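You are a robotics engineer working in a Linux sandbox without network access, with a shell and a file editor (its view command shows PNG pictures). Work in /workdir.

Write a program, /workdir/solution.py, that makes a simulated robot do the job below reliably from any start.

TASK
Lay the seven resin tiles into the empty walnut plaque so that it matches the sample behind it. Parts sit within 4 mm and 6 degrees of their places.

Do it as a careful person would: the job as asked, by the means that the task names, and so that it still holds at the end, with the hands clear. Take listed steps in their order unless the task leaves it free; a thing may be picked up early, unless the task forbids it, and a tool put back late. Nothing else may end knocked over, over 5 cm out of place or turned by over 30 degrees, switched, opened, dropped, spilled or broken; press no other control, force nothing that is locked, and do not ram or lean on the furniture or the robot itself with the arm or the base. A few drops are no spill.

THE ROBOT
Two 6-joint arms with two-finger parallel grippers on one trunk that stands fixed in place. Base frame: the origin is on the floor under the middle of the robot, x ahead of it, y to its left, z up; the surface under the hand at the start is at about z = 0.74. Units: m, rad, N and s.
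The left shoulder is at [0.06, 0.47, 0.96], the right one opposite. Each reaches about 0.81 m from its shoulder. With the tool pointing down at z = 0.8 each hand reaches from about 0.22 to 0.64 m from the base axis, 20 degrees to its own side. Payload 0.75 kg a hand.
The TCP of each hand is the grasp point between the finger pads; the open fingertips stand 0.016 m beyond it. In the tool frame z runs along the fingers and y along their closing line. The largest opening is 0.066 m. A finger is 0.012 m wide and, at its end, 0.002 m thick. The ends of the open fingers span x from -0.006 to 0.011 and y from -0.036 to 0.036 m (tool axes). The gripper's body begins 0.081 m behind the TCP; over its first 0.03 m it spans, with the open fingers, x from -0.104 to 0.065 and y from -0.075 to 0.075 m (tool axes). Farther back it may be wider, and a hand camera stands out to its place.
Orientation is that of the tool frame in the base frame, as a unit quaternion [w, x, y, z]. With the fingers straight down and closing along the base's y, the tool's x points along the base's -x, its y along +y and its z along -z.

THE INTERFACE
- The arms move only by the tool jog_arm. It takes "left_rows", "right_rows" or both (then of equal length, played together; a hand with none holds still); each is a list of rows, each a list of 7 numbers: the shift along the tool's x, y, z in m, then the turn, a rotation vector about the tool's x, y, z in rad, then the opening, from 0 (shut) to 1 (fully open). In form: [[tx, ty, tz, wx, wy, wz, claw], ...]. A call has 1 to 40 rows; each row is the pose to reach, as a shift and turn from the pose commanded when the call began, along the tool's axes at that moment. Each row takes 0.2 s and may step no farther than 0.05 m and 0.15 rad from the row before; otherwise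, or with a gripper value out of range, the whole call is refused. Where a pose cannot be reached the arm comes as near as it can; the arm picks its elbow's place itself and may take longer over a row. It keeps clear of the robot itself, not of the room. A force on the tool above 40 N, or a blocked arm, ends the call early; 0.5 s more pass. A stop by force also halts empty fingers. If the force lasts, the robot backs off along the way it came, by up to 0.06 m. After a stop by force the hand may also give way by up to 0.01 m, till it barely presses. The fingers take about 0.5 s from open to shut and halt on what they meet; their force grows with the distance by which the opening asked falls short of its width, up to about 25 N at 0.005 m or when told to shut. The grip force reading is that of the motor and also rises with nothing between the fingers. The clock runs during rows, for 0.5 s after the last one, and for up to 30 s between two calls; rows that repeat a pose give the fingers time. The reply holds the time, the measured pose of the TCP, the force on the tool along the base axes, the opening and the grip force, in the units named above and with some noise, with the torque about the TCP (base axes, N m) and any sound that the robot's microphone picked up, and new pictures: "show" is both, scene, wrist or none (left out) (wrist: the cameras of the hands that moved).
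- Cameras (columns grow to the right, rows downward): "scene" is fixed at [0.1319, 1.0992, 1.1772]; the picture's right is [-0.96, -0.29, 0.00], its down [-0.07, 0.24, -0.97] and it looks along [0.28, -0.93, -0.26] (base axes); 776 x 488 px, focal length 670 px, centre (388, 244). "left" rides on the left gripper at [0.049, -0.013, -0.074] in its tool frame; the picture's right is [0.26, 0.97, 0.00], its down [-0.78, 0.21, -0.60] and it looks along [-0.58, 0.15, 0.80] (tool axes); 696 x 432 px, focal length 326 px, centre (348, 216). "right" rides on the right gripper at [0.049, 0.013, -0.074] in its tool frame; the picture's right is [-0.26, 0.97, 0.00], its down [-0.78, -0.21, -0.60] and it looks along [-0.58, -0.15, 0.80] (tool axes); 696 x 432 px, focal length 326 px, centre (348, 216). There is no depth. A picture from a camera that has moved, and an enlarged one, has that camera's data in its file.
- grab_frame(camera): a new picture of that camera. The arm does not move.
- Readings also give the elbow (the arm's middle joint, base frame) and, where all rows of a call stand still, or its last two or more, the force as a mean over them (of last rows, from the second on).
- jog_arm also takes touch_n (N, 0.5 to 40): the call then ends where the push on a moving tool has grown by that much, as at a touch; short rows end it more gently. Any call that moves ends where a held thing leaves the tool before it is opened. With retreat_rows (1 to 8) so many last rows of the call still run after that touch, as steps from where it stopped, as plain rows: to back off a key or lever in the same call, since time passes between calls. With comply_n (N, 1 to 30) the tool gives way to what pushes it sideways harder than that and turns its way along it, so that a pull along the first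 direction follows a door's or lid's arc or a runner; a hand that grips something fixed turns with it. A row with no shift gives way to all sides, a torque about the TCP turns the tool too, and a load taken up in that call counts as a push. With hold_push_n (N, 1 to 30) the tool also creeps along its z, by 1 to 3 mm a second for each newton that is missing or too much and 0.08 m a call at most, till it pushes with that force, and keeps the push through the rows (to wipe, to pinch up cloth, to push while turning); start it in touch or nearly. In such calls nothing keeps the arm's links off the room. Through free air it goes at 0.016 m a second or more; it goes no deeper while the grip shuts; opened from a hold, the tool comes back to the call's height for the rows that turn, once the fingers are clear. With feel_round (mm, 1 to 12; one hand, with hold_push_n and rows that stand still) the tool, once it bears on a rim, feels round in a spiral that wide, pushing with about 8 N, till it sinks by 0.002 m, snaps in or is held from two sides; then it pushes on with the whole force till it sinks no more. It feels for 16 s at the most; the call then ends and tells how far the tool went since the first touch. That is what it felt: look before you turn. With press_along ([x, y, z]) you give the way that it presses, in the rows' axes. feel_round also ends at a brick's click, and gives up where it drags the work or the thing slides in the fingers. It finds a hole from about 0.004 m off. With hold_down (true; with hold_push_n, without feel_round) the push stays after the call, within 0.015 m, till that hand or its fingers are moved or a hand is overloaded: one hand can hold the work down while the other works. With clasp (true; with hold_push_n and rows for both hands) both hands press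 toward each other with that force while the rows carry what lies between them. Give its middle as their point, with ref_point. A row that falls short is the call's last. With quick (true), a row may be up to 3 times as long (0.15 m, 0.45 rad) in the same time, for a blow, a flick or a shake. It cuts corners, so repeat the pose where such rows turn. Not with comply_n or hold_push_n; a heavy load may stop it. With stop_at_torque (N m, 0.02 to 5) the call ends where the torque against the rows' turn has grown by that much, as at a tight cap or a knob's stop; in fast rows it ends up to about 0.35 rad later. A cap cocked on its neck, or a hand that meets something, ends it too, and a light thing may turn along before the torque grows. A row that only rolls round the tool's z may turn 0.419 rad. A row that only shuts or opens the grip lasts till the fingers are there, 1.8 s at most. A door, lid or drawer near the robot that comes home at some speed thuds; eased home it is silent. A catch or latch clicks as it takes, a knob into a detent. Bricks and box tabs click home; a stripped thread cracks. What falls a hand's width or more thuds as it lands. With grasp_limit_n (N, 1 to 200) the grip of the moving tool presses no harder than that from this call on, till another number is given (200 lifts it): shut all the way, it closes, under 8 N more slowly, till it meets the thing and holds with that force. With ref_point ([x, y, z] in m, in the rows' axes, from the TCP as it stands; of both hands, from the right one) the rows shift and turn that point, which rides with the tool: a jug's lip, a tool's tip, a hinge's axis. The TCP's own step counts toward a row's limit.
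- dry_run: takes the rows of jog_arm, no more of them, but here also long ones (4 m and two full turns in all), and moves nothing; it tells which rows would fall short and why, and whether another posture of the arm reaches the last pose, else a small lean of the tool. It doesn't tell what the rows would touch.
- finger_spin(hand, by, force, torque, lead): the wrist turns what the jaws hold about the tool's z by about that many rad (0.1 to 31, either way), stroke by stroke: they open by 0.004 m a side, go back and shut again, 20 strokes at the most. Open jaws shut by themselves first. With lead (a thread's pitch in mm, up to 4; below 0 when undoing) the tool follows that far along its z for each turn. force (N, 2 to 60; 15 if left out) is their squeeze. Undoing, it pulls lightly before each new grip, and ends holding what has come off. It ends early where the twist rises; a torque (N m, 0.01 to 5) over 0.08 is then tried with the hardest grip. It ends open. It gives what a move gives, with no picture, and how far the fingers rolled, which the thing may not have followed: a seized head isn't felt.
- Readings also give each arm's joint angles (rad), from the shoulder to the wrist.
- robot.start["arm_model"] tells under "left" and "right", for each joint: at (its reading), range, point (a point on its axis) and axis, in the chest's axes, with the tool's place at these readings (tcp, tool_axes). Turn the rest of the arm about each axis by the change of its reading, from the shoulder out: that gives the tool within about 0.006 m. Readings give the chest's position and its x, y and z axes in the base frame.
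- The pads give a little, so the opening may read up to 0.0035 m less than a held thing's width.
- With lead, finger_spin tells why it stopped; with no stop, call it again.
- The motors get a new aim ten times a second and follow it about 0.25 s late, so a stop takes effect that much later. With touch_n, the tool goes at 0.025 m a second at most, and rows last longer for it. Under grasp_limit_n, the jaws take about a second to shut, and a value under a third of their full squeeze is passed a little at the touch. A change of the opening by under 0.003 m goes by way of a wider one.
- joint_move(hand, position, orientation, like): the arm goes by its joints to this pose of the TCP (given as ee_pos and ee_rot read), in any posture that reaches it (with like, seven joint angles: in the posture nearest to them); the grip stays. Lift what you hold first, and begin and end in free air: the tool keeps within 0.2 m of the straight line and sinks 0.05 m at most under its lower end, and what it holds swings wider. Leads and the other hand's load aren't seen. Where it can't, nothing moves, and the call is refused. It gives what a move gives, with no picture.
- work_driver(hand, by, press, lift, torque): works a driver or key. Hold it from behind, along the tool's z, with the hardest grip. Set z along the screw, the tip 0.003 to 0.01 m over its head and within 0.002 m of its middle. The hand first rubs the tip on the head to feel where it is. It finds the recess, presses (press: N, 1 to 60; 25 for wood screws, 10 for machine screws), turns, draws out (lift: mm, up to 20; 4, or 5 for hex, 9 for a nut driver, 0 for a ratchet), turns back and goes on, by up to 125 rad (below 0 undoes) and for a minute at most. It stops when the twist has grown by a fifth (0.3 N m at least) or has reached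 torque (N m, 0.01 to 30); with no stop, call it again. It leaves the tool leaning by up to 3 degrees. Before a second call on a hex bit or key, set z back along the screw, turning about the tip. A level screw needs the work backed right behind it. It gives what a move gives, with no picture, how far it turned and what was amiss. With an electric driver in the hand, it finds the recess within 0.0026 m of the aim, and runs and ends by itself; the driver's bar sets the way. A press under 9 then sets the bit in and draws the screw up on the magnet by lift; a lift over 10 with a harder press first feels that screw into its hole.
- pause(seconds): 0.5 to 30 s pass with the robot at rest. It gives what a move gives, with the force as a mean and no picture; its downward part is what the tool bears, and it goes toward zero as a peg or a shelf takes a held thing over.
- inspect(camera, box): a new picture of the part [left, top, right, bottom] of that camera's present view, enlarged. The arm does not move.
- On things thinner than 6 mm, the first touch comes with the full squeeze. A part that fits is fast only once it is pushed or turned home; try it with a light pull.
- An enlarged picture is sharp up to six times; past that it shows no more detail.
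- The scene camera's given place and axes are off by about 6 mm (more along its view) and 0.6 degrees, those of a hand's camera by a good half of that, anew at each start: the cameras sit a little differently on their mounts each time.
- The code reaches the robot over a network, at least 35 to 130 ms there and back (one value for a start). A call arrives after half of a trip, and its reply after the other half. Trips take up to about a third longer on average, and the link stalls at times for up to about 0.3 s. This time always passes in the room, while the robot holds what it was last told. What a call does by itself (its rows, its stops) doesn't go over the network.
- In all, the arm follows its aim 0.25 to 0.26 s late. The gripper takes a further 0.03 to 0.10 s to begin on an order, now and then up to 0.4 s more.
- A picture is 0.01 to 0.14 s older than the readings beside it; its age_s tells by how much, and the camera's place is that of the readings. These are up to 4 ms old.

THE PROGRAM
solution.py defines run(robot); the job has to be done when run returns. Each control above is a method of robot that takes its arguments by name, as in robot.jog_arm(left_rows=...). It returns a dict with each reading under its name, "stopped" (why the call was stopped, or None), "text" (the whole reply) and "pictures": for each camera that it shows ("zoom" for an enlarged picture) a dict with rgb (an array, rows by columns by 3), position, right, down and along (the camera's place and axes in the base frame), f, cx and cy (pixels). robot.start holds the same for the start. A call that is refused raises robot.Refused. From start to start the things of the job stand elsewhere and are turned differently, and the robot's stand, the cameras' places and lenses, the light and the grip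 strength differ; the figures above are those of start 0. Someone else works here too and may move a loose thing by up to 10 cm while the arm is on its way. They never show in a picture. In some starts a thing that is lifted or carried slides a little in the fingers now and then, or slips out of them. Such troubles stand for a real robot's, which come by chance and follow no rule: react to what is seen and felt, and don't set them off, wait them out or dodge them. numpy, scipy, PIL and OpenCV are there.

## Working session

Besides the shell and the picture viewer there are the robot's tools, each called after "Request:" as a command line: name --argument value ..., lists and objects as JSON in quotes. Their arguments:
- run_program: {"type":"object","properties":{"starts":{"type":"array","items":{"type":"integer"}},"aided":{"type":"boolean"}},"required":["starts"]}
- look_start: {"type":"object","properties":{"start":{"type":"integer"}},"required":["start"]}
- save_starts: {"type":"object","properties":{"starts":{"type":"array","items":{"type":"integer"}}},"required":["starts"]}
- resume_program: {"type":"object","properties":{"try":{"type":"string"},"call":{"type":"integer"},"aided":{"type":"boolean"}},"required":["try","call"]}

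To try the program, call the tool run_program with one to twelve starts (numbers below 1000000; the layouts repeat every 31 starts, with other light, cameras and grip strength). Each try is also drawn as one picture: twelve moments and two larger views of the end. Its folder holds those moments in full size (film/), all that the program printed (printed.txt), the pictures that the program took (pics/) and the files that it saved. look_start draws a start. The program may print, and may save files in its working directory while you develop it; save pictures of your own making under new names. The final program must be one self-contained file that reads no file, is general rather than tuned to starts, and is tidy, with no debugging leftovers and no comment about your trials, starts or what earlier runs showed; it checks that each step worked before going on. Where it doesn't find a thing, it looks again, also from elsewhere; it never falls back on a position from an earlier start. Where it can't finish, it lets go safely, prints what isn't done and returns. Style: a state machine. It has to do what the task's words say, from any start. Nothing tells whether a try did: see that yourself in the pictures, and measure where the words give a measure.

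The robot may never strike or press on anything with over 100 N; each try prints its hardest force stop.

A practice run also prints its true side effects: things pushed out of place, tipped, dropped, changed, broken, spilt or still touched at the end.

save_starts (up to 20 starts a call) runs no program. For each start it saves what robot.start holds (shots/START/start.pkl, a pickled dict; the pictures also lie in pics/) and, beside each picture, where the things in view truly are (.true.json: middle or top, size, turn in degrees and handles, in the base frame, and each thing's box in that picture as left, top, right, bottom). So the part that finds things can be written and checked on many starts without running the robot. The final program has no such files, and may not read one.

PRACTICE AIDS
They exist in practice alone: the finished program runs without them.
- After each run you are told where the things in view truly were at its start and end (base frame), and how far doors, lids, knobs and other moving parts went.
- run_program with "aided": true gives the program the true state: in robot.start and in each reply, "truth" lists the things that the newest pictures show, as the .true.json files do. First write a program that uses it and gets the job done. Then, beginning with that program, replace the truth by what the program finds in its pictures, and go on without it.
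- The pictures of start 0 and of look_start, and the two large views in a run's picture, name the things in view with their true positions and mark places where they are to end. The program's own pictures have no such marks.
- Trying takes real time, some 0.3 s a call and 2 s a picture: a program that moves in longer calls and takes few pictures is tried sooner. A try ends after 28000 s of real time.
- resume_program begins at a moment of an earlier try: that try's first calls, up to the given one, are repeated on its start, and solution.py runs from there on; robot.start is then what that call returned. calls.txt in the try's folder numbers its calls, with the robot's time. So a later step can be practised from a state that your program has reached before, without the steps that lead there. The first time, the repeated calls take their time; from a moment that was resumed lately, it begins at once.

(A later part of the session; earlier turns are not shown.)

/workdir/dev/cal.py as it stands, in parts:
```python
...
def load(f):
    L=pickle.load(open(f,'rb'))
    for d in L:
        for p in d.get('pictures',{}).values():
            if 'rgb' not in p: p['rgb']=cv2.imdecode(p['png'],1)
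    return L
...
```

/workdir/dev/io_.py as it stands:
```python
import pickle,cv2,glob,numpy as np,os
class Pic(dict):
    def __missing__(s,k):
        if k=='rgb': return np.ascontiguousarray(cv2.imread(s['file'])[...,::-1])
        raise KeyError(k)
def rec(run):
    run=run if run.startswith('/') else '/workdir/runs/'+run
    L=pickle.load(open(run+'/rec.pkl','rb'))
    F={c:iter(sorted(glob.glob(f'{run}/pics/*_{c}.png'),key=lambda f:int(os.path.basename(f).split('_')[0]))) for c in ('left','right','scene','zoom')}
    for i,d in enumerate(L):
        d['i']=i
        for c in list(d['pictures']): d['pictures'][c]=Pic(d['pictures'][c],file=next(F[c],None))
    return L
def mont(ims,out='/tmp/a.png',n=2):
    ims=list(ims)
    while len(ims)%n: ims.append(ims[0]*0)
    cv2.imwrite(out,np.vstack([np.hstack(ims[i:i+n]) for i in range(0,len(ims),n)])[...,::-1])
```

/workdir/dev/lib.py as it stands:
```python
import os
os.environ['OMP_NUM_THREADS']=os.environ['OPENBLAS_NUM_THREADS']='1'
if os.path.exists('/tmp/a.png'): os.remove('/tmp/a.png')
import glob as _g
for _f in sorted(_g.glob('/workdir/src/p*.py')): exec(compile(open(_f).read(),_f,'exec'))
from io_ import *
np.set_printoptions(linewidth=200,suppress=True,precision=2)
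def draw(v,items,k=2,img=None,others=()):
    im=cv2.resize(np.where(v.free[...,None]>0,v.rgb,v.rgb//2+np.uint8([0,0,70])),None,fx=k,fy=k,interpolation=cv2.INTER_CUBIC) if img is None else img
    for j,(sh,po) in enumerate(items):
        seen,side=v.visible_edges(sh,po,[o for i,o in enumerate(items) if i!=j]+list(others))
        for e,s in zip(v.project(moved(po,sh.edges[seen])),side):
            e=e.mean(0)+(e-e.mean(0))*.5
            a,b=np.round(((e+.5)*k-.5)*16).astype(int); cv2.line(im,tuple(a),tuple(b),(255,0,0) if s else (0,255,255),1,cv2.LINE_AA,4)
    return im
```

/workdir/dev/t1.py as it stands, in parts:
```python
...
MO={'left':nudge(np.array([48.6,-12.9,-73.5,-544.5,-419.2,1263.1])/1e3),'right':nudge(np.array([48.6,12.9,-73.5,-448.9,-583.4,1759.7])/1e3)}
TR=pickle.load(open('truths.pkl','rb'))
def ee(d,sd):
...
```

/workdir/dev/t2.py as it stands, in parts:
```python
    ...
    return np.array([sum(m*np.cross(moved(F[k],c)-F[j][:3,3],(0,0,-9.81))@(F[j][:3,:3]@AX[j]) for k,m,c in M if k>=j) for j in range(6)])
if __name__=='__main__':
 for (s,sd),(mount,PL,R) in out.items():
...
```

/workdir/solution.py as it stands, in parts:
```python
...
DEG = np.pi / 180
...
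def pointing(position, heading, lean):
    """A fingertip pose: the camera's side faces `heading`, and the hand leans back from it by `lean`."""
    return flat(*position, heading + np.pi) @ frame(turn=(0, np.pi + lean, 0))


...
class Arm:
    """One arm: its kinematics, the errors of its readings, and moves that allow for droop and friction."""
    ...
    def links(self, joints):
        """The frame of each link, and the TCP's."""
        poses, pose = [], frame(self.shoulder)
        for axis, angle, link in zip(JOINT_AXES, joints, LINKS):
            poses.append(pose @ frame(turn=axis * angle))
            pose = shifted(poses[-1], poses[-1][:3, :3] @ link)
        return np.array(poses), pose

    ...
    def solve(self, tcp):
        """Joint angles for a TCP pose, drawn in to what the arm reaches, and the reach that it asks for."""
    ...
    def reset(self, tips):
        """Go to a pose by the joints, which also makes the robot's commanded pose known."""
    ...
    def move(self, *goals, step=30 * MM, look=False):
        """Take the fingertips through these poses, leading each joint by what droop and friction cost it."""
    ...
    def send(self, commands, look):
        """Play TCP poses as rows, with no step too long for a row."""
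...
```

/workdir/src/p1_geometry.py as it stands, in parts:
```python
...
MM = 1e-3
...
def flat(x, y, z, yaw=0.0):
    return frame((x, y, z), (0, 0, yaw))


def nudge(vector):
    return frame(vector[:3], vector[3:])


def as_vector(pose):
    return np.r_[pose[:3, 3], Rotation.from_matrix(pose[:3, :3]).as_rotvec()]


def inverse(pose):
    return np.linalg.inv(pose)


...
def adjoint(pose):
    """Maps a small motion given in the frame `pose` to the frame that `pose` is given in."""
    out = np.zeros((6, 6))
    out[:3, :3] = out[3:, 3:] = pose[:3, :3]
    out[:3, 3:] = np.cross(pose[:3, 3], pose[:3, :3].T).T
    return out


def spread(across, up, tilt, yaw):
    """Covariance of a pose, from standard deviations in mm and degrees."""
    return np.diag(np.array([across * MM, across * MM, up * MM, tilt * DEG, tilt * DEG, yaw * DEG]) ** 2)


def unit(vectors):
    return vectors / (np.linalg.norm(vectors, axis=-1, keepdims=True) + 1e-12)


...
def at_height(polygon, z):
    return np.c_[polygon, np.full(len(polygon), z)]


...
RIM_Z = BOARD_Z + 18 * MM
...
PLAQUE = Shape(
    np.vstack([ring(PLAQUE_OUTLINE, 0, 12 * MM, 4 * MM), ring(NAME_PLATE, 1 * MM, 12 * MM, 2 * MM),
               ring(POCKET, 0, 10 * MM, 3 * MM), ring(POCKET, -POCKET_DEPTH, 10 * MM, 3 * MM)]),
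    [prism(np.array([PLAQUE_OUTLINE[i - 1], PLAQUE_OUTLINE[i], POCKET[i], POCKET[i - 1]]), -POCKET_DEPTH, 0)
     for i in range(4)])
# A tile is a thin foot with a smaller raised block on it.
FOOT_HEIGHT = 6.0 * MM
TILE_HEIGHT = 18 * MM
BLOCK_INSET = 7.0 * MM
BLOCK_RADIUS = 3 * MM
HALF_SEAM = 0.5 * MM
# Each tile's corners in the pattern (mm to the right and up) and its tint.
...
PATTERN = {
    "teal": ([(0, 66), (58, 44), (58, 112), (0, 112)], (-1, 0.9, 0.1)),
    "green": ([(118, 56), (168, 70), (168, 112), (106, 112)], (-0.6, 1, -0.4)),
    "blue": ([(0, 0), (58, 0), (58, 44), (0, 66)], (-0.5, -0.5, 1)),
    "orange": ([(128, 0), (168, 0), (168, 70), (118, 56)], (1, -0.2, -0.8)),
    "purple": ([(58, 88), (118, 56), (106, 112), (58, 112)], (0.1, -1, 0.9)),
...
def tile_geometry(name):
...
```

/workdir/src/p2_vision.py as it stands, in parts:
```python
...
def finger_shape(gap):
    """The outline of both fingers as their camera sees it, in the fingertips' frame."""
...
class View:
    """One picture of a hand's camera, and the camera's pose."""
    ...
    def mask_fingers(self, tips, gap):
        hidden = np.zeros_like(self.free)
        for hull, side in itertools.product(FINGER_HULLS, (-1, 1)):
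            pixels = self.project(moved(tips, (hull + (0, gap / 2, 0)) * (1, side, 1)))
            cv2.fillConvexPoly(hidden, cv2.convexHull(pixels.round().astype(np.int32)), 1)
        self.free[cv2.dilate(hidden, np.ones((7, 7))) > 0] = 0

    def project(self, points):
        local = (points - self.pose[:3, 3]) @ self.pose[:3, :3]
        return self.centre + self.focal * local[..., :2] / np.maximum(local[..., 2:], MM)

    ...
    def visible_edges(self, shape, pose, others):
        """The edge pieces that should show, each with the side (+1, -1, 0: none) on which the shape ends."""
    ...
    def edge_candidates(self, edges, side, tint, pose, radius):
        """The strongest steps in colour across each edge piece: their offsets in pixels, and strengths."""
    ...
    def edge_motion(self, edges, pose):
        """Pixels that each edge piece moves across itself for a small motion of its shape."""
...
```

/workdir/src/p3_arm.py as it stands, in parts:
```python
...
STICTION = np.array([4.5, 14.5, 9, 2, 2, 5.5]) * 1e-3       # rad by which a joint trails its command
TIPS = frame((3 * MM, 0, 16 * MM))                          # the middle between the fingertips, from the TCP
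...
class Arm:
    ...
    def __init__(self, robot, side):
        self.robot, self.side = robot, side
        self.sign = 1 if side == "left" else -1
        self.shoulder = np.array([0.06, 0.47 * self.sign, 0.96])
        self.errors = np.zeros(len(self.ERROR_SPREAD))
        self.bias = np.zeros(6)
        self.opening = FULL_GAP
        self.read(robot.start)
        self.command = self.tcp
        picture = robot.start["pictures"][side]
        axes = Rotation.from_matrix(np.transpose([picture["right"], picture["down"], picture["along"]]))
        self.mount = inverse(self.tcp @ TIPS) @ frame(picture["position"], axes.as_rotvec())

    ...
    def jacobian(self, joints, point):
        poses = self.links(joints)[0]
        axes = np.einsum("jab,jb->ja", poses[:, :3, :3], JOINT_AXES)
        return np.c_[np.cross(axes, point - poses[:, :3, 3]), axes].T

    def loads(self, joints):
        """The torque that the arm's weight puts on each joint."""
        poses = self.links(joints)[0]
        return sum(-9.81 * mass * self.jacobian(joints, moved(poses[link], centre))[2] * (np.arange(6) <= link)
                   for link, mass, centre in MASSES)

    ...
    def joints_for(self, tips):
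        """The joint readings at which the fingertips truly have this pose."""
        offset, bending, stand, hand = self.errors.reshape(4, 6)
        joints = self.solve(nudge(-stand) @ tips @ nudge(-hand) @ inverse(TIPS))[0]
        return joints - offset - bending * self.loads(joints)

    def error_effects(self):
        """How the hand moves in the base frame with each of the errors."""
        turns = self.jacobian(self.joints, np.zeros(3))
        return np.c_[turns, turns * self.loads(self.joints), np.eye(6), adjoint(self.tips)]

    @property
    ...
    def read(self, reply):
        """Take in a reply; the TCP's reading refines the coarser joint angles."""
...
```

```bash
cd /workdir; head -58 runs/009_start18/out.txt | sed 's/ turn \[[^]]*\]//; 3,$s/ e \[.*//; s/# //; s/  */ /g'
```

```text
left reset 1.3 miss [ 1.1 -0.6 -6. ] bias [0. 0. 0. 0. 0. 0.] e [-5. 24.9 -4.5 5.7 -0.9 -6.7]
right reset 2.8 miss [ 0.3 0.3 -6.1] bias [0. 0. 0. 0. 0. 0.] e [ 3.9 23.3 -1.4 -3.8 -0.9 2.2]
left far 12.1 miss [0.1 1. 2.6] bias [ 1.2 -5. -0.1 -1.9 6.4 -30. ]
left hover 13.9 miss [-0. 0.6 -2.1] bias [ 0.3 -7. 14.2 6.2 -12.5 -30. ]
left hover 15.2 miss [-0.4 -1.1 -0. ] bias [ -0.5 -3.8 7.2 -0.2 -6.3 -30. ]
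left hover 16.4 miss [ 1. 0.7 -0.1] bias [ 0.6 -0.5 -0.5 2. 2.3 -30. ]
left hover 17.6 miss [-1.1 0.1 -0.1] bias [ -0.8 -4. 6.9 2.6 -2. -30. ]
left DOWN 19.5 miss [-0.1 -1.4 1.3] bias [ -0.4 -5.6 7.8 -9. -7.3 -30. ]
left wait 22.1 miss [ 0.4 -1.5 1.1] bias [ -0.4 -5.6 7.8 -9. -7.3 -30. ]
left wait 24.7 miss [ 0.6 -1.3 1.1] bias [ -0.4 -5.6 7.8 -9. -7.3 -30. ]
left wait 27.3 miss [ 1. -1. 1.] bias [ -0.4 -5.6 7.8 -9. -7.3 -30. ]
left up 29.0 miss [ 1.5 2.2 -0.7] bias [ 0. -3. 3.6 6.7 -0.3 -30. ]
left hover 30.4 miss [ 0.1 -0.5 0.6] bias [ 0.4 -3.8 3.9 1.7 -2.6 -30. ]
left hover 31.6 miss [-0. 0.4 -1. ] bias [ 0.7 -2.6 4.3 0.9 -2.7 -30. ]
left hover 33.0 miss [0.2 0.1 0.7] bias [ 0.9 -3.4 3.4 0.2 -1. -30. ]
left hover 34.3 miss [ 0.1 0.4 -0.6] bias [ 0.6 -4.2 7.8 4. -6.3 -30. ]
left DOWN 35.5 miss [-1.2 -0.4 -0.7] bias [ 0.3 -4.6 10.2 -4.2 -6.7 -30. ]
left up 37.4 miss [ 2. -1.5 3.6] bias [ 0.3 -1.6 -6.2 -4.3 1.9 -30. ]
left hover 39.0 miss [-0.2 2.1 -2.5] bias [ 0.5 -4. 7.7 4.9 -9.7 -30. ]
left hover 40.3 miss [ 0.1 -0.4 0.8] bias [ 0.7 -0.6 -4.2 0.4 4.6 -30. ]
left hover 41.5 miss [-0.4 0.3 -2.2] bias [ 0.6 2. -2.4 -0.9 2.2 -30. ]
left hover 42.8 miss [ 0.8 -0.5 4.4] bias [ 0.7 -7. 4.4 -0.2 -7.4 -30. ]
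left DOWN 44.8 miss [-0.2 0.5 -1.1] bias [ 0. -5.7 4.6 4.4 -6. -30. ]
left up 46.6 miss [-1. -0.6 -2.3] bias [ 0.1 1.2 -4.4 -6.2 5. -30. ]
left hover 48.1 miss [1.3 1.2 1. ] bias [ 0.2 -2.9 3. 6.7 -4.1 -30. ]
left hover 49.3 miss [-0.3 -0.7 -0.4] bias [ -0.1 1.7 -7.3 0.4 7.3 -30. ]
left hover 50.5 miss [-0.8 0.5 -1.2] bias [ -0.4 -0.9 3. -0.3 -2.1 -30. ]
left hover 51.8 miss [ 0.9 -0.3 1.4] bias [ -0.3 -2.6 3.4 1.7 -6.2 -30. ]
left DOWN 53.2 miss [-0.3 -0.6 -1.1] bias [ -0.4 1.8 -2.5 -4.6 -1.4 -30. ]
left up 55.1 miss [-0.4 1.3 -0.7] bias [ -0.3 -0.2 2.5 -1. -1.5 -30. ]
left far 64.2 miss [1.3 1.2 1.2] bias [ 2.1 -3.1 3.3 1. -4.3 1.9]
left hover 66.0 miss [-2.1 -0.2 -0.8] bias [ 1. -5.4 10.4 -2.4 -6.3 2.6]
left hover 67.2 miss [ 1.7 0.5 -0.5] bias [ 3.4 1.3 0.1 -1.9 0.5 -0. ]
left hover 68.5 miss [ 0.4 -1.3 1.5] bias [ 0.7 -1. -1.5 -0. 0.2 0.7]
left hover 69.8 miss [-2.2 0.6 -1.9] bias [-0.2 0.2 3.6 -0.4 1.5 1.2]
left DOWN 71.5 miss [0.4 0.9 0.5] bias [ 1.8 -2.8 6.9 -0.4 -1.6 1.8]
left wait 74.1 miss [ 0.1 1.2 -0. ] bias [ 1.8 -2.8 6.9 -0.4 -1.6 1.8]
left wait 76.7 miss [-0.3 1.3 -0.4] bias [ 1.8 -2.8 6.9 -0.4 -1.6 1.8]
left wait 79.4 miss [-0.7 1. -1. ] bias [ 1.8 -2.8 6.9 -0.4 -1.6 1.8]
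left up 81.2 miss [ 1.1 -1.5 1.9] bias [-0.8 -3.3 0.8 1.6 0.5 0.6]
left hover 82.8 miss [-0.8 0. -1.3] bias [-0.6 -3.5 6.3 -0.8 -4.9 4.3]
left hover 84.1 miss [ 0.6 -0.1 2.3] bias [-0.7 -3.8 -1.7 0.8 5.5 -0.7]
left hover 85.3 miss [-0.4 0.5 -1.6] bias [-0.8 -3.8 4.4 2.3 -1.6 -3.6]
left hover 86.5 miss [ 1.3 -1. 2.1] bias [-0.7 -3.8 -3.5 0.4 3.6 0.6]
left DOWN 88.0 miss [-2.4 1. -3. ] bias [-0.5 -4. 8.4 -1.6 -4.2 1.7]
left up 89.9 miss [ 1.4 -0.6 1.1] bias [-0.2 -1.6 0.3 -1.6 0.1 2.4]
left hover 91.5 miss [-0.2 1. -0.7] bias [ 0.3 -5. 9. 1.3 -9.1 2.7]
left hover 92.8 miss [-0.2 0.3 -0.7] bias [ 0. -1.6 5.7 2.7 -4.2 3.1]
left hover 94.0 miss [-0.2 -0.6 0.3] bias [ 0.1 0.4 1.3 -0.6 1.3 -1.8]
left hover 95.2 miss [ 0.5 -0.1 0.8] bias [ 0.3 -3.1 4.5 -0.6 -4.2 6.2]
left DOWN 97.1 miss [-1.3 0.5 -1.8] bias [-0.4 -0.3 6.2 0.2 -2.4 1.2]
left up 98.9 miss [ 1.3 -0.7 4.3] bias [-0.5 -6.1 0.5 0.6 2.6 3.7]
left hover 100.6 miss [-2. 0.6 -4.4] bias [-0.6 -3.6 12.8 -1.2 -9.6 3.9]
left hover 101.8 miss [ 1.4 -0.6 2.6] bias [-0.3 -3.5 2.9 -1.3 -0.7 0.7]
left hover 103.0 miss [-0.1 0.9 -0.9] bias [-0.2 -3.7 6.9 2. -4.6 -2.5]
left hover 104.3 miss [ 1. -0.1 1.3] bias [-0.6 -3.9 2.3 5.1 -1.1 -5.8]
left DOWN 105.7 miss [-1.8 0. -1.9] bias [-1.4 -0.9 4.2 2.8 1.2 -1.7]
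left up 107.6 miss [ 0.6 -0.9 1.5] bias [-1.9 -1.1 -1. 1.4 5. -4.5]
```

```bash
cd /workdir; cat src/p[123]*.py > solution.py; cat >> solution.py <<'E'
def run(robot):
    np.set_printoptions(precision=1,suppress=True,linewidth=200)
    arms=[Arm(robot,s) for s in ('left','right')]
    for a in arms: a.reset(pointing((.3,.35*a.sign,.96),np.pi,25*DEG))
    a=arms[0]
    g=pointing((.54,.04,.85),-65*DEG,33*DEG); a.move(g)
    c=a.solve(a.command)[0]
    for name,amp,n,hold in (('fast',1,1,1),('fasthold',1,1,6),('slow',1,8,1),('vslow',1,15,1),('bigfast',2.5,3,1),('ease',1,0,1)):
        E=[]
        d=np.array([12,25,-20,10,10,15])*1e-3*amp
        for k in range(12):
            s=(-1)**k
            fr=np.arange(1,n+1)/n if n else [.5,.75,.88,.95,1]
            a.send([a.links(c+s*d*(2*f-1))[1] for f in [*fr]+[1]*hold],False)
            E.append(np.r_[(a.joints-c-s*d),a.tcp[:3,3]-a.command[:3,3]]*1e3)
        E=np.array(E[2:])
        print('#',name,'\n',E[::2].mean(0),E[1::2].mean(0),'\n sd',np.sqrt((E[::2].var(0,ddof=1)+E[1::2].var(0,ddof=1))/2),'\n elbow',E[:,2])
E
cat dev/rec.py >> solution.py; sed -i 's/\[-700:\]/[-1:]/' solution.py
```

```text
(no output)
```

Request:
run_program --starts '[18]' --aided true

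```text
start 18: the program ran to its end; ended at 159 s after 76 calls; force stops 0; side effects: none; picture: runs/010_start18/film.png
truly, at the start (base frame, m): green inlay tile middle [0.458, 0.189, 0.758], turned -60.0 degrees; pink inlay tile middle [0.486, 0.289, 0.758], turned -165.0 degrees; orange inlay tile middle [0.57, 0.193, 0.758], turned -25.0 degrees; white inlay tile middle [0.598, 0.283, 0.758], turned -50.0 degrees; teal inlay tile middle [0.468, -0.205, 0.758], turned -170.0 degrees; purple inlay tile middle [0.503, -0.319, 0.758], turned -40.0 degrees; blue inlay tile middle [0.587, -0.218, 0.758], turned -55.0 degrees; empty walnut plaque middle [0.532, -0.01, 0.758], turned -90.0 degrees; inlay work board middle [0.672, -0.01, 0.748], turned -90.0 degrees
truly, at the end (base frame, m): green inlay tile middle [0.458, 0.189, 0.758], turned -60.0 degrees; pink inlay tile middle [0.486, 0.289, 0.758], turned -165.0 degrees; orange inlay tile middle [0.57, 0.193, 0.758], turned -25.0 degrees; white inlay tile middle [0.598, 0.283, 0.758], turned -50.0 degrees; teal inlay tile middle [0.468, -0.205, 0.758], turned -170.0 degrees; purple inlay tile middle [0.503, -0.319, 0.758], turned -40.0 degrees; blue inlay tile middle [0.587, -0.218, 0.758], turned -55.0 degrees; empty walnut plaque middle [0.532, -0.01, 0.758], turned -90.0 degrees; inlay work board middle [0.672, -0.01, 0.748], turned -90.0 degrees; finished sample middle [0.772, -0.01, 0.846], turned -90.0 degrees
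```

```bash
cd /workdir; sed 's/  */ /g' runs/010_start18/out.txt
```

```text
# fast 
 [ -1.9 9.1 20. 0.6 -0.9 -4.7 -5.6 2.8 -13.2] [ 1. 41.7 -3.1 4.9 5.8 4.7 -2.6 3.1 -26. ] 
 sd [1.5 1.1 3.4 3.5 4.6 3.3 0.5 0.5 0.5] 
 elbow [23.3 -1. 23.4 -3.6 18.6 -2. 14.8 -8.5 19.6 -0.4]
# fasthold 
 [ -2.7 8.7 20.1 2.4 -1.9 -7.7 -5.7 2.6 -13.1] [ 1.9 40.7 1.5 1.8 3.1 5.8 -2.7 3.7 -26.7] 
 sd [1.8 3. 7.6 4. 4.9 4.7 0.9 0.7 0.8] 
 elbow [15.5 -1.2 27.4 11.7 28.4 4.8 19.9 -6.5 9.2 -1.1]
# slow 
 [ -5.7 9.4 15.8 1.4 2.3 -7.8 -6.8 0.6 -12.2] [ 3.3 42.7 -4.3 3. 6.4 3.8 -1.6 3.8 -26.2] 
 sd [1.2 1.6 2.9 3.1 2.3 2.9 0.6 0.3 0.6] 
 elbow [18.3 -4. 18.3 -0.8 16.7 -2.2 12.5 -7.8 12.9 -6.9]
# vslow 
 [ -6.7 11. 13.2 3.7 3.5 -5.4 -6.8 0. -12.4] [ 2.8 43.6 -6.2 7. 7.8 -1.6 -1.5 3.9 -26.3] 
 sd [1.1 2.3 4.5 2.9 4.8 2.3 0.4 0.5 0.5] 
 elbow [ 9.7 -7.4 16.5 -9.6 12.1 -1.2 13. -13.4 14.6 0.6]
# bigfast 
 [ -4.4 10.1 16.7 0.6 0.1 -8.2 -6.5 1.2 -12.7] [ 0.4 42.8 -5. 7.9 6.7 -1.4 -2. 2.6 -26.1] 
 sd [2.6 4.4 8.9 3.8 6.5 4.3 1.3 0.9 0.7] 
 elbow [21.7 -4.3 26.9 -1.2 6.8 -2.3 27. -8.6 1.1 -8.5]
# ease 
 [ -6.2 14.2 6.1 2.5 5.8 -7.6 -6. -0.5 -11.9] [ 1.8 46.2 -10.6 4.9 10.4 -3.2 -1.8 2.7 -26.3] 
 sd [1.1 1.7 3. 4.2 3.1 2. 0.5 0.4 0.6] 
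 elbow [ 1.1 -13.3 8. -13.2 4.6 -8.1 7.1 -10.9 9.5 -7.8]
```

```bash
cd /workdir; python3 - <<'E'
s=open('src/p3_arm.py').read()
s=s.replace("nudge(-stand) @ tips @ nudge(-hand) @ inverse(TIPS)","inverse(nudge(stand)) @ tips @ inverse(TIPS @ nudge(hand))")
s=s.replace('''        self.bias = np.zeros(6)
        self.opening''','''        self.doubt = np.diag(self.ERROR_SPREAD ** 2)
        self.bias, self.stiction = np.zeros(6), STICTION.copy()
        self.opening''')
s=s.replace('''    def error_effects(self):
        """How the hand moves in the base frame with each of the errors."""
        turns = self.jacobian(self.joints, np.zeros(3))
        return np.c_[turns, turns * self.loads(self.joints), np.eye(6), adjoint(self.tips)]
''','''    def view(self):
        """What the hand's camera sees now."""
        if self.picture is None:
            self.send([self.command], look=True)
        view = View(self.picture, self.tips @ self.mount)
        view.mask_fingers(self.tips, self.gap)
        return view

    def find_fingers(self):
        """Measure where the camera sits, from the fingertips in its picture."""
        match = View(self.picture, self.mount).match(finger_shape(self.gap), np.eye(4), spread(4, 4, 0.3, 0.3),
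                                                     starts=300)
        if match.support > 0.85:
            self.mount = inverse(match.pose) @ self.mount
        return match.support > 0.85

    def anchor(self, plaque):
        """Take the plaque's pose as exact from now on, and the stand's as that much less certain."""
        self.doubt[12:18, 12:18] += adjoint(plaque) @ spread(12, 0, 0, 2.5) @ adjoint(plaque).T

    def calibrate(self, view, shape, pose, others=(), slack=spread(0.25, 0.25, 0.12, 0.1)):
        """Update the errors, and the view's pose, from a thing of known pose (a Kalman filter's step)."""
        turns = self.jacobian(self.joints, np.zeros(3))
        effect = -adjoint(inverse(pose)) @ np.c_[turns, turns * self.loads(self.joints), np.eye(6), adjoint(self.tips)]
        self.doubt += np.diag((0.01 * self.ERROR_SPREAD) ** 2)
        expected = effect @ self.doubt @ effect.T + slack
        match = view.match(shape, pose, expected, others, starts=100)
        if match.support < 0.65 or match.pieces < (12 if np.trace(expected[:3, :3]) < (2 * MM) ** 2 else 50):
            return False
        gain = self.doubt @ effect.T @ inverse(expected)
        self.errors += gain @ as_vector(inverse(pose) @ match.pose)
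        self.doubt -= gain @ (expected - inverse(inverse(expected) + match.information / 2)) @ gain.T
        view.pose = pose @ inverse(match.pose) @ view.pose
        return True
''')
open('src/p3_arm.py','w').write(s)
E
cd dev; cat > t6.py <<'E'
from lib import *
from types import SimpleNamespace as NS
TR=pickle.load(open('truths.pkl','rb'))
out={}
for s in (1,5,8,11):
    L=rec(f'008_start{s}'); PL=flat(*TR[s]['empty walnut plaque']['centre'][:2],RIM_Z);out[s]=[]
    for sd in ('left','right'):
        a=Arm(NS(start=L[0]),sd);D=[d for d in L if d.get('side')==sd and d['pictures']]
        a.read(D[0]);assert a.find_fingers();a.anchor(PL);I=[]
        for d in D[1:]:
            a.read(d);v=a.view();c=v.pose
            if a.calibrate(v,PLAQUE,PL): I.append(as_vector(inverse(PL)@v.pose@inverse(c)@PL)*1e3)
        I=np.array(I);print(s,sd,np.linalg.norm(I[:,:3],axis=1).round(1)[:14],'late rms',I[8:].std(0))
        for d in D[1:]:
            a.read(d);v=a.view();ok=a.calibrate(v,PLAQUE,PL);out[s].append((d['tag'],sd,a.picture,v.pose,v.pose@inverse(a.mount),a.gap,ok))
pickle.dump(out,open('t6.pkl','wb'))
E
python3 t6.py
cat > t7.py <<'E'
from lib import *
import lib
TR=pickle.load(open('truths.pkl','rb'));V=pickle.load(open('t6.pkl','rb'))
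def true_pose(s,k):
    t=TR[s][k+' inlay tile'];foot=tile_geometry(k)[1]
    return flat(*t['centre'][:2],t['foot_top_z'][0],(t['yaw']+90)*DEG)@flat(*-(foot.max(0)+foot.min(0))/2,0)
def mkview(x):
    v=View(x[2],x[3]);v.mask_fingers(x[4],x[5]);return v
if __name__=='__main__':
  names=['FOOT_HEIGHT','TILE_HEIGHT','BLOCK_INSET','HALF_SEAM'];ims=[]
  for it in range(3):
    H=np.zeros((4,4));b=np.zeros(4);ST={};PO={}
    for s in V:
        for x in V[s]:
            v=None
            for k in PATTERN:
                P=true_pose(s,k)
                if np.linalg.norm(P[:3,3]-x[3][:3,3])>.24: continue
                v=v or mkview(x);sh=tile_geometry(k)[3]
                m=v.match(sh,P,spread(1.5,1.5,.3,2))
                if m.pieces<45 or m.support<.5: continue
                PO.setdefault(k,[]).append(np.r_[as_vector(inverse(P)@m.pose)*1e3,m.support,x[6]])
                seen,side=v.visible_edges(sh,m.pose,());pl,st=v.edge_candidates(sh.edges[seen],side,sh.tint,m.pose,3)
                e=pl[:,0];w=st[:,0]/(1+(e/.7)**2);J=v.edge_motion(sh.edges[seen],m.pose)
                E=sh.edges[seen];z=E[:,0,2];o=at_height(unit(E[:,1,:2]-E[:,0,:2])[:,::-1]*(1,-1),0)
                blk=(E.mean(1)@sh.solids[0][:-2,:3].T-sh.solids[0][:-2,3]).max(1)<-.002
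                up=J[:,2];out=(J[:,:3]*o).sum(1)
                G=np.c_[up*(abs(z-.006)<.003),up*(z>.012),-out*blk,-out,J]
                A=G.T@(G*w[:,None]);A[4:,4:]+=inverse(spread(3,3,.2,3));g=G.T@(w*e);g[4:]-=inverse(spread(3,3,.2,3))@as_vector(inverse(P)@m.pose)
                K=A[:4,4:]@inverse(A[4:,4:]);H+=A[:4,:4]-K@A[4:,:4];b+=g[:4]-K@g[4:]
                for zz,bb,ss,ee,oo,s_ in zip(z,blk,side,e,out,st[:,0]):
                    ST.setdefault((round(zz*1e3),int(bb),int(ss!=0)),[]).append((ee*np.sign(oo),s_))
                if it==2 and x[0]==k and s==5:
                    c=(v.project(m.pose[:3,3])*3).astype(int);im=draw(v,[(sh,m.pose)],3);ims.append(cv2.getRectSubPix(im,(520,440),(int(c[0]),int(c[1]))))
    d=np.r_[np.linalg.solve(H[:3,:3],b[:3]),0]
    for n,dd in zip(names,d): setattr(lib,n,getattr(lib,n)+dd*1.3)
    print([round(getattr(lib,n)*1e3,2) for n in names])
  for k in sorted(ST): a=np.array(ST[k]);print(k,len(a),np.percentile(a[:,0],[10,25,50,75,90]),np.median(a[:,1]))
  for k in PO: a=np.array(PO[k]);print(k,len(a),np.median(a,0),a.std(0))
  mont(ims[::2][:9],n=3)
E
python3 t7.py
```

```text
1 left [7.1 7.1 0.7 0.5 0.6 0.4 0.4 0.1 0.2 0.3 0.2 0.4 0.3 0.2] late rms [0.17 0.18 0.16 0.75 0.67 0.53]
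1 right [8.1 0.9 0.7 0.9 0.2 0.2 0.6 0.1 0.5 1.  0.7 0.8 0.5 0.4] late rms [0.23 0.24 0.27 1.   1.05 0.94]
5 left [10.6  6.1  1.1  0.9  0.4  0.1  0.2  0.7  0.1  0.5  0.5  0.3  0.5  0.1] late rms [0.14 0.18 0.18 0.48 0.53 0.56]
5 right [16.4  9.5  1.3  0.4  0.7  0.3  0.6  0.2  0.4  0.2  0.2  0.2  0.4  0.2] late rms [0.21 0.2  0.17 0.95 0.73 0.62]
8 left [22.2  1.9  2.6  0.4  0.3  0.4  0.4  0.4  0.4  0.3  0.4  0.5  0.3  0.2] late rms [0.22 0.17 0.17 0.6  0.53 0.49]
8 right [4.4 1.1 0.8 0.3 0.5 0.3 0.5 0.5 0.3 0.1 0.3 0.6 0.6 0.6] late rms [0.17 0.21 0.21 0.72 0.66 0.69]
11 left [7.9 8.6 0.5 0.4 0.3 1.3 0.3 1.  0.5 0.3 0.7 0.7 0.5 0.3] late rms [0.23 0.22 0.16 0.53 0.64 0.5 ]
11 right [11.7  4.7  1.1  0.1  0.5  0.6  0.3  0.8  0.4  0.3  0.2  1.1  0.7  0.1] late rms [0.29 0.28 0.17 0.76 0.86 0.84]
[np.float64(5.59), np.float64(16.6), np.float64(6.94), np.float64(0.5)]
[np.float64(5.55), np.float64(16.43), np.float64(6.85), np.float64(0.5)]
[np.float64(5.51), np.float64(16.34), np.float64(6.82), np.float64(0.5)]
(0, 0, 1) 734 [-4.33 -2.72 -0.16  0.08  0.3 ] 0.9897610247135162
(6, 0, 0) 499 [-0.14  0.01  0.14  0.54  3.81] 0.5952736735343933
(6, 0, 1) 1057 [-0.26 -0.06  0.07  0.18  0.31] 0.9896504282951355
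(6, 1, 0) 423 [-3.65 -2.58 -0.63 -0.21  3.67] 0.5773420333862305
(16, 1, 0) 888 [-0.95 -0.18  0.26  0.86  3.58] 0.5885961651802063
(16, 1, 1) 217 [-0.14  0.02  0.14  0.27  0.37] 0.9868075251579285
orange 15 [ 0.14  0.08  0.69 -0.39  0.84 -1.47  0.92  1.  ] [0.56 0.51 0.45 1.3  0.68 3.94 0.09 0.47]
white 16 [ 0.29 -0.08  1.1  -0.05 -0.98 -0.4   0.77  0.  ] [0.32 0.31 0.36 1.16 0.93 2.39 0.11 0.46]
pink 14 [-0.44  0.07  0.27  0.07  0.06  2.08  0.86  0.  ] [0.48 0.49 0.73 0.65 1.44 2.37 0.09 0.49]
green 7 [ 0.2   0.67 -0.06 -0.64 -0.46  0.12  0.86  0.  ] [0.28 0.24 0.56 0.86 1.33 1.96 0.09 0.49]
teal 8 [ 0.52 -0.08  0.07 -0.26  0.23  0.83  0.87  0.  ] [0.64 0.2  0.47 0.98 2.11 1.93 0.07 0.33]
blue 12 [-0.39 -0.88  0.74 -1.05 -0.15  1.6   0.77  0.  ] [0.33 0.54 0.77 0.89 0.69 4.92 0.08 0.47]
purple 3 [ 0.04  0.44  0.65 -0.81  1.43  0.47  0.85  0.  ] [0.34 0.78 0.67 1.24 1.92 4.42 0.05 0.  ]
```

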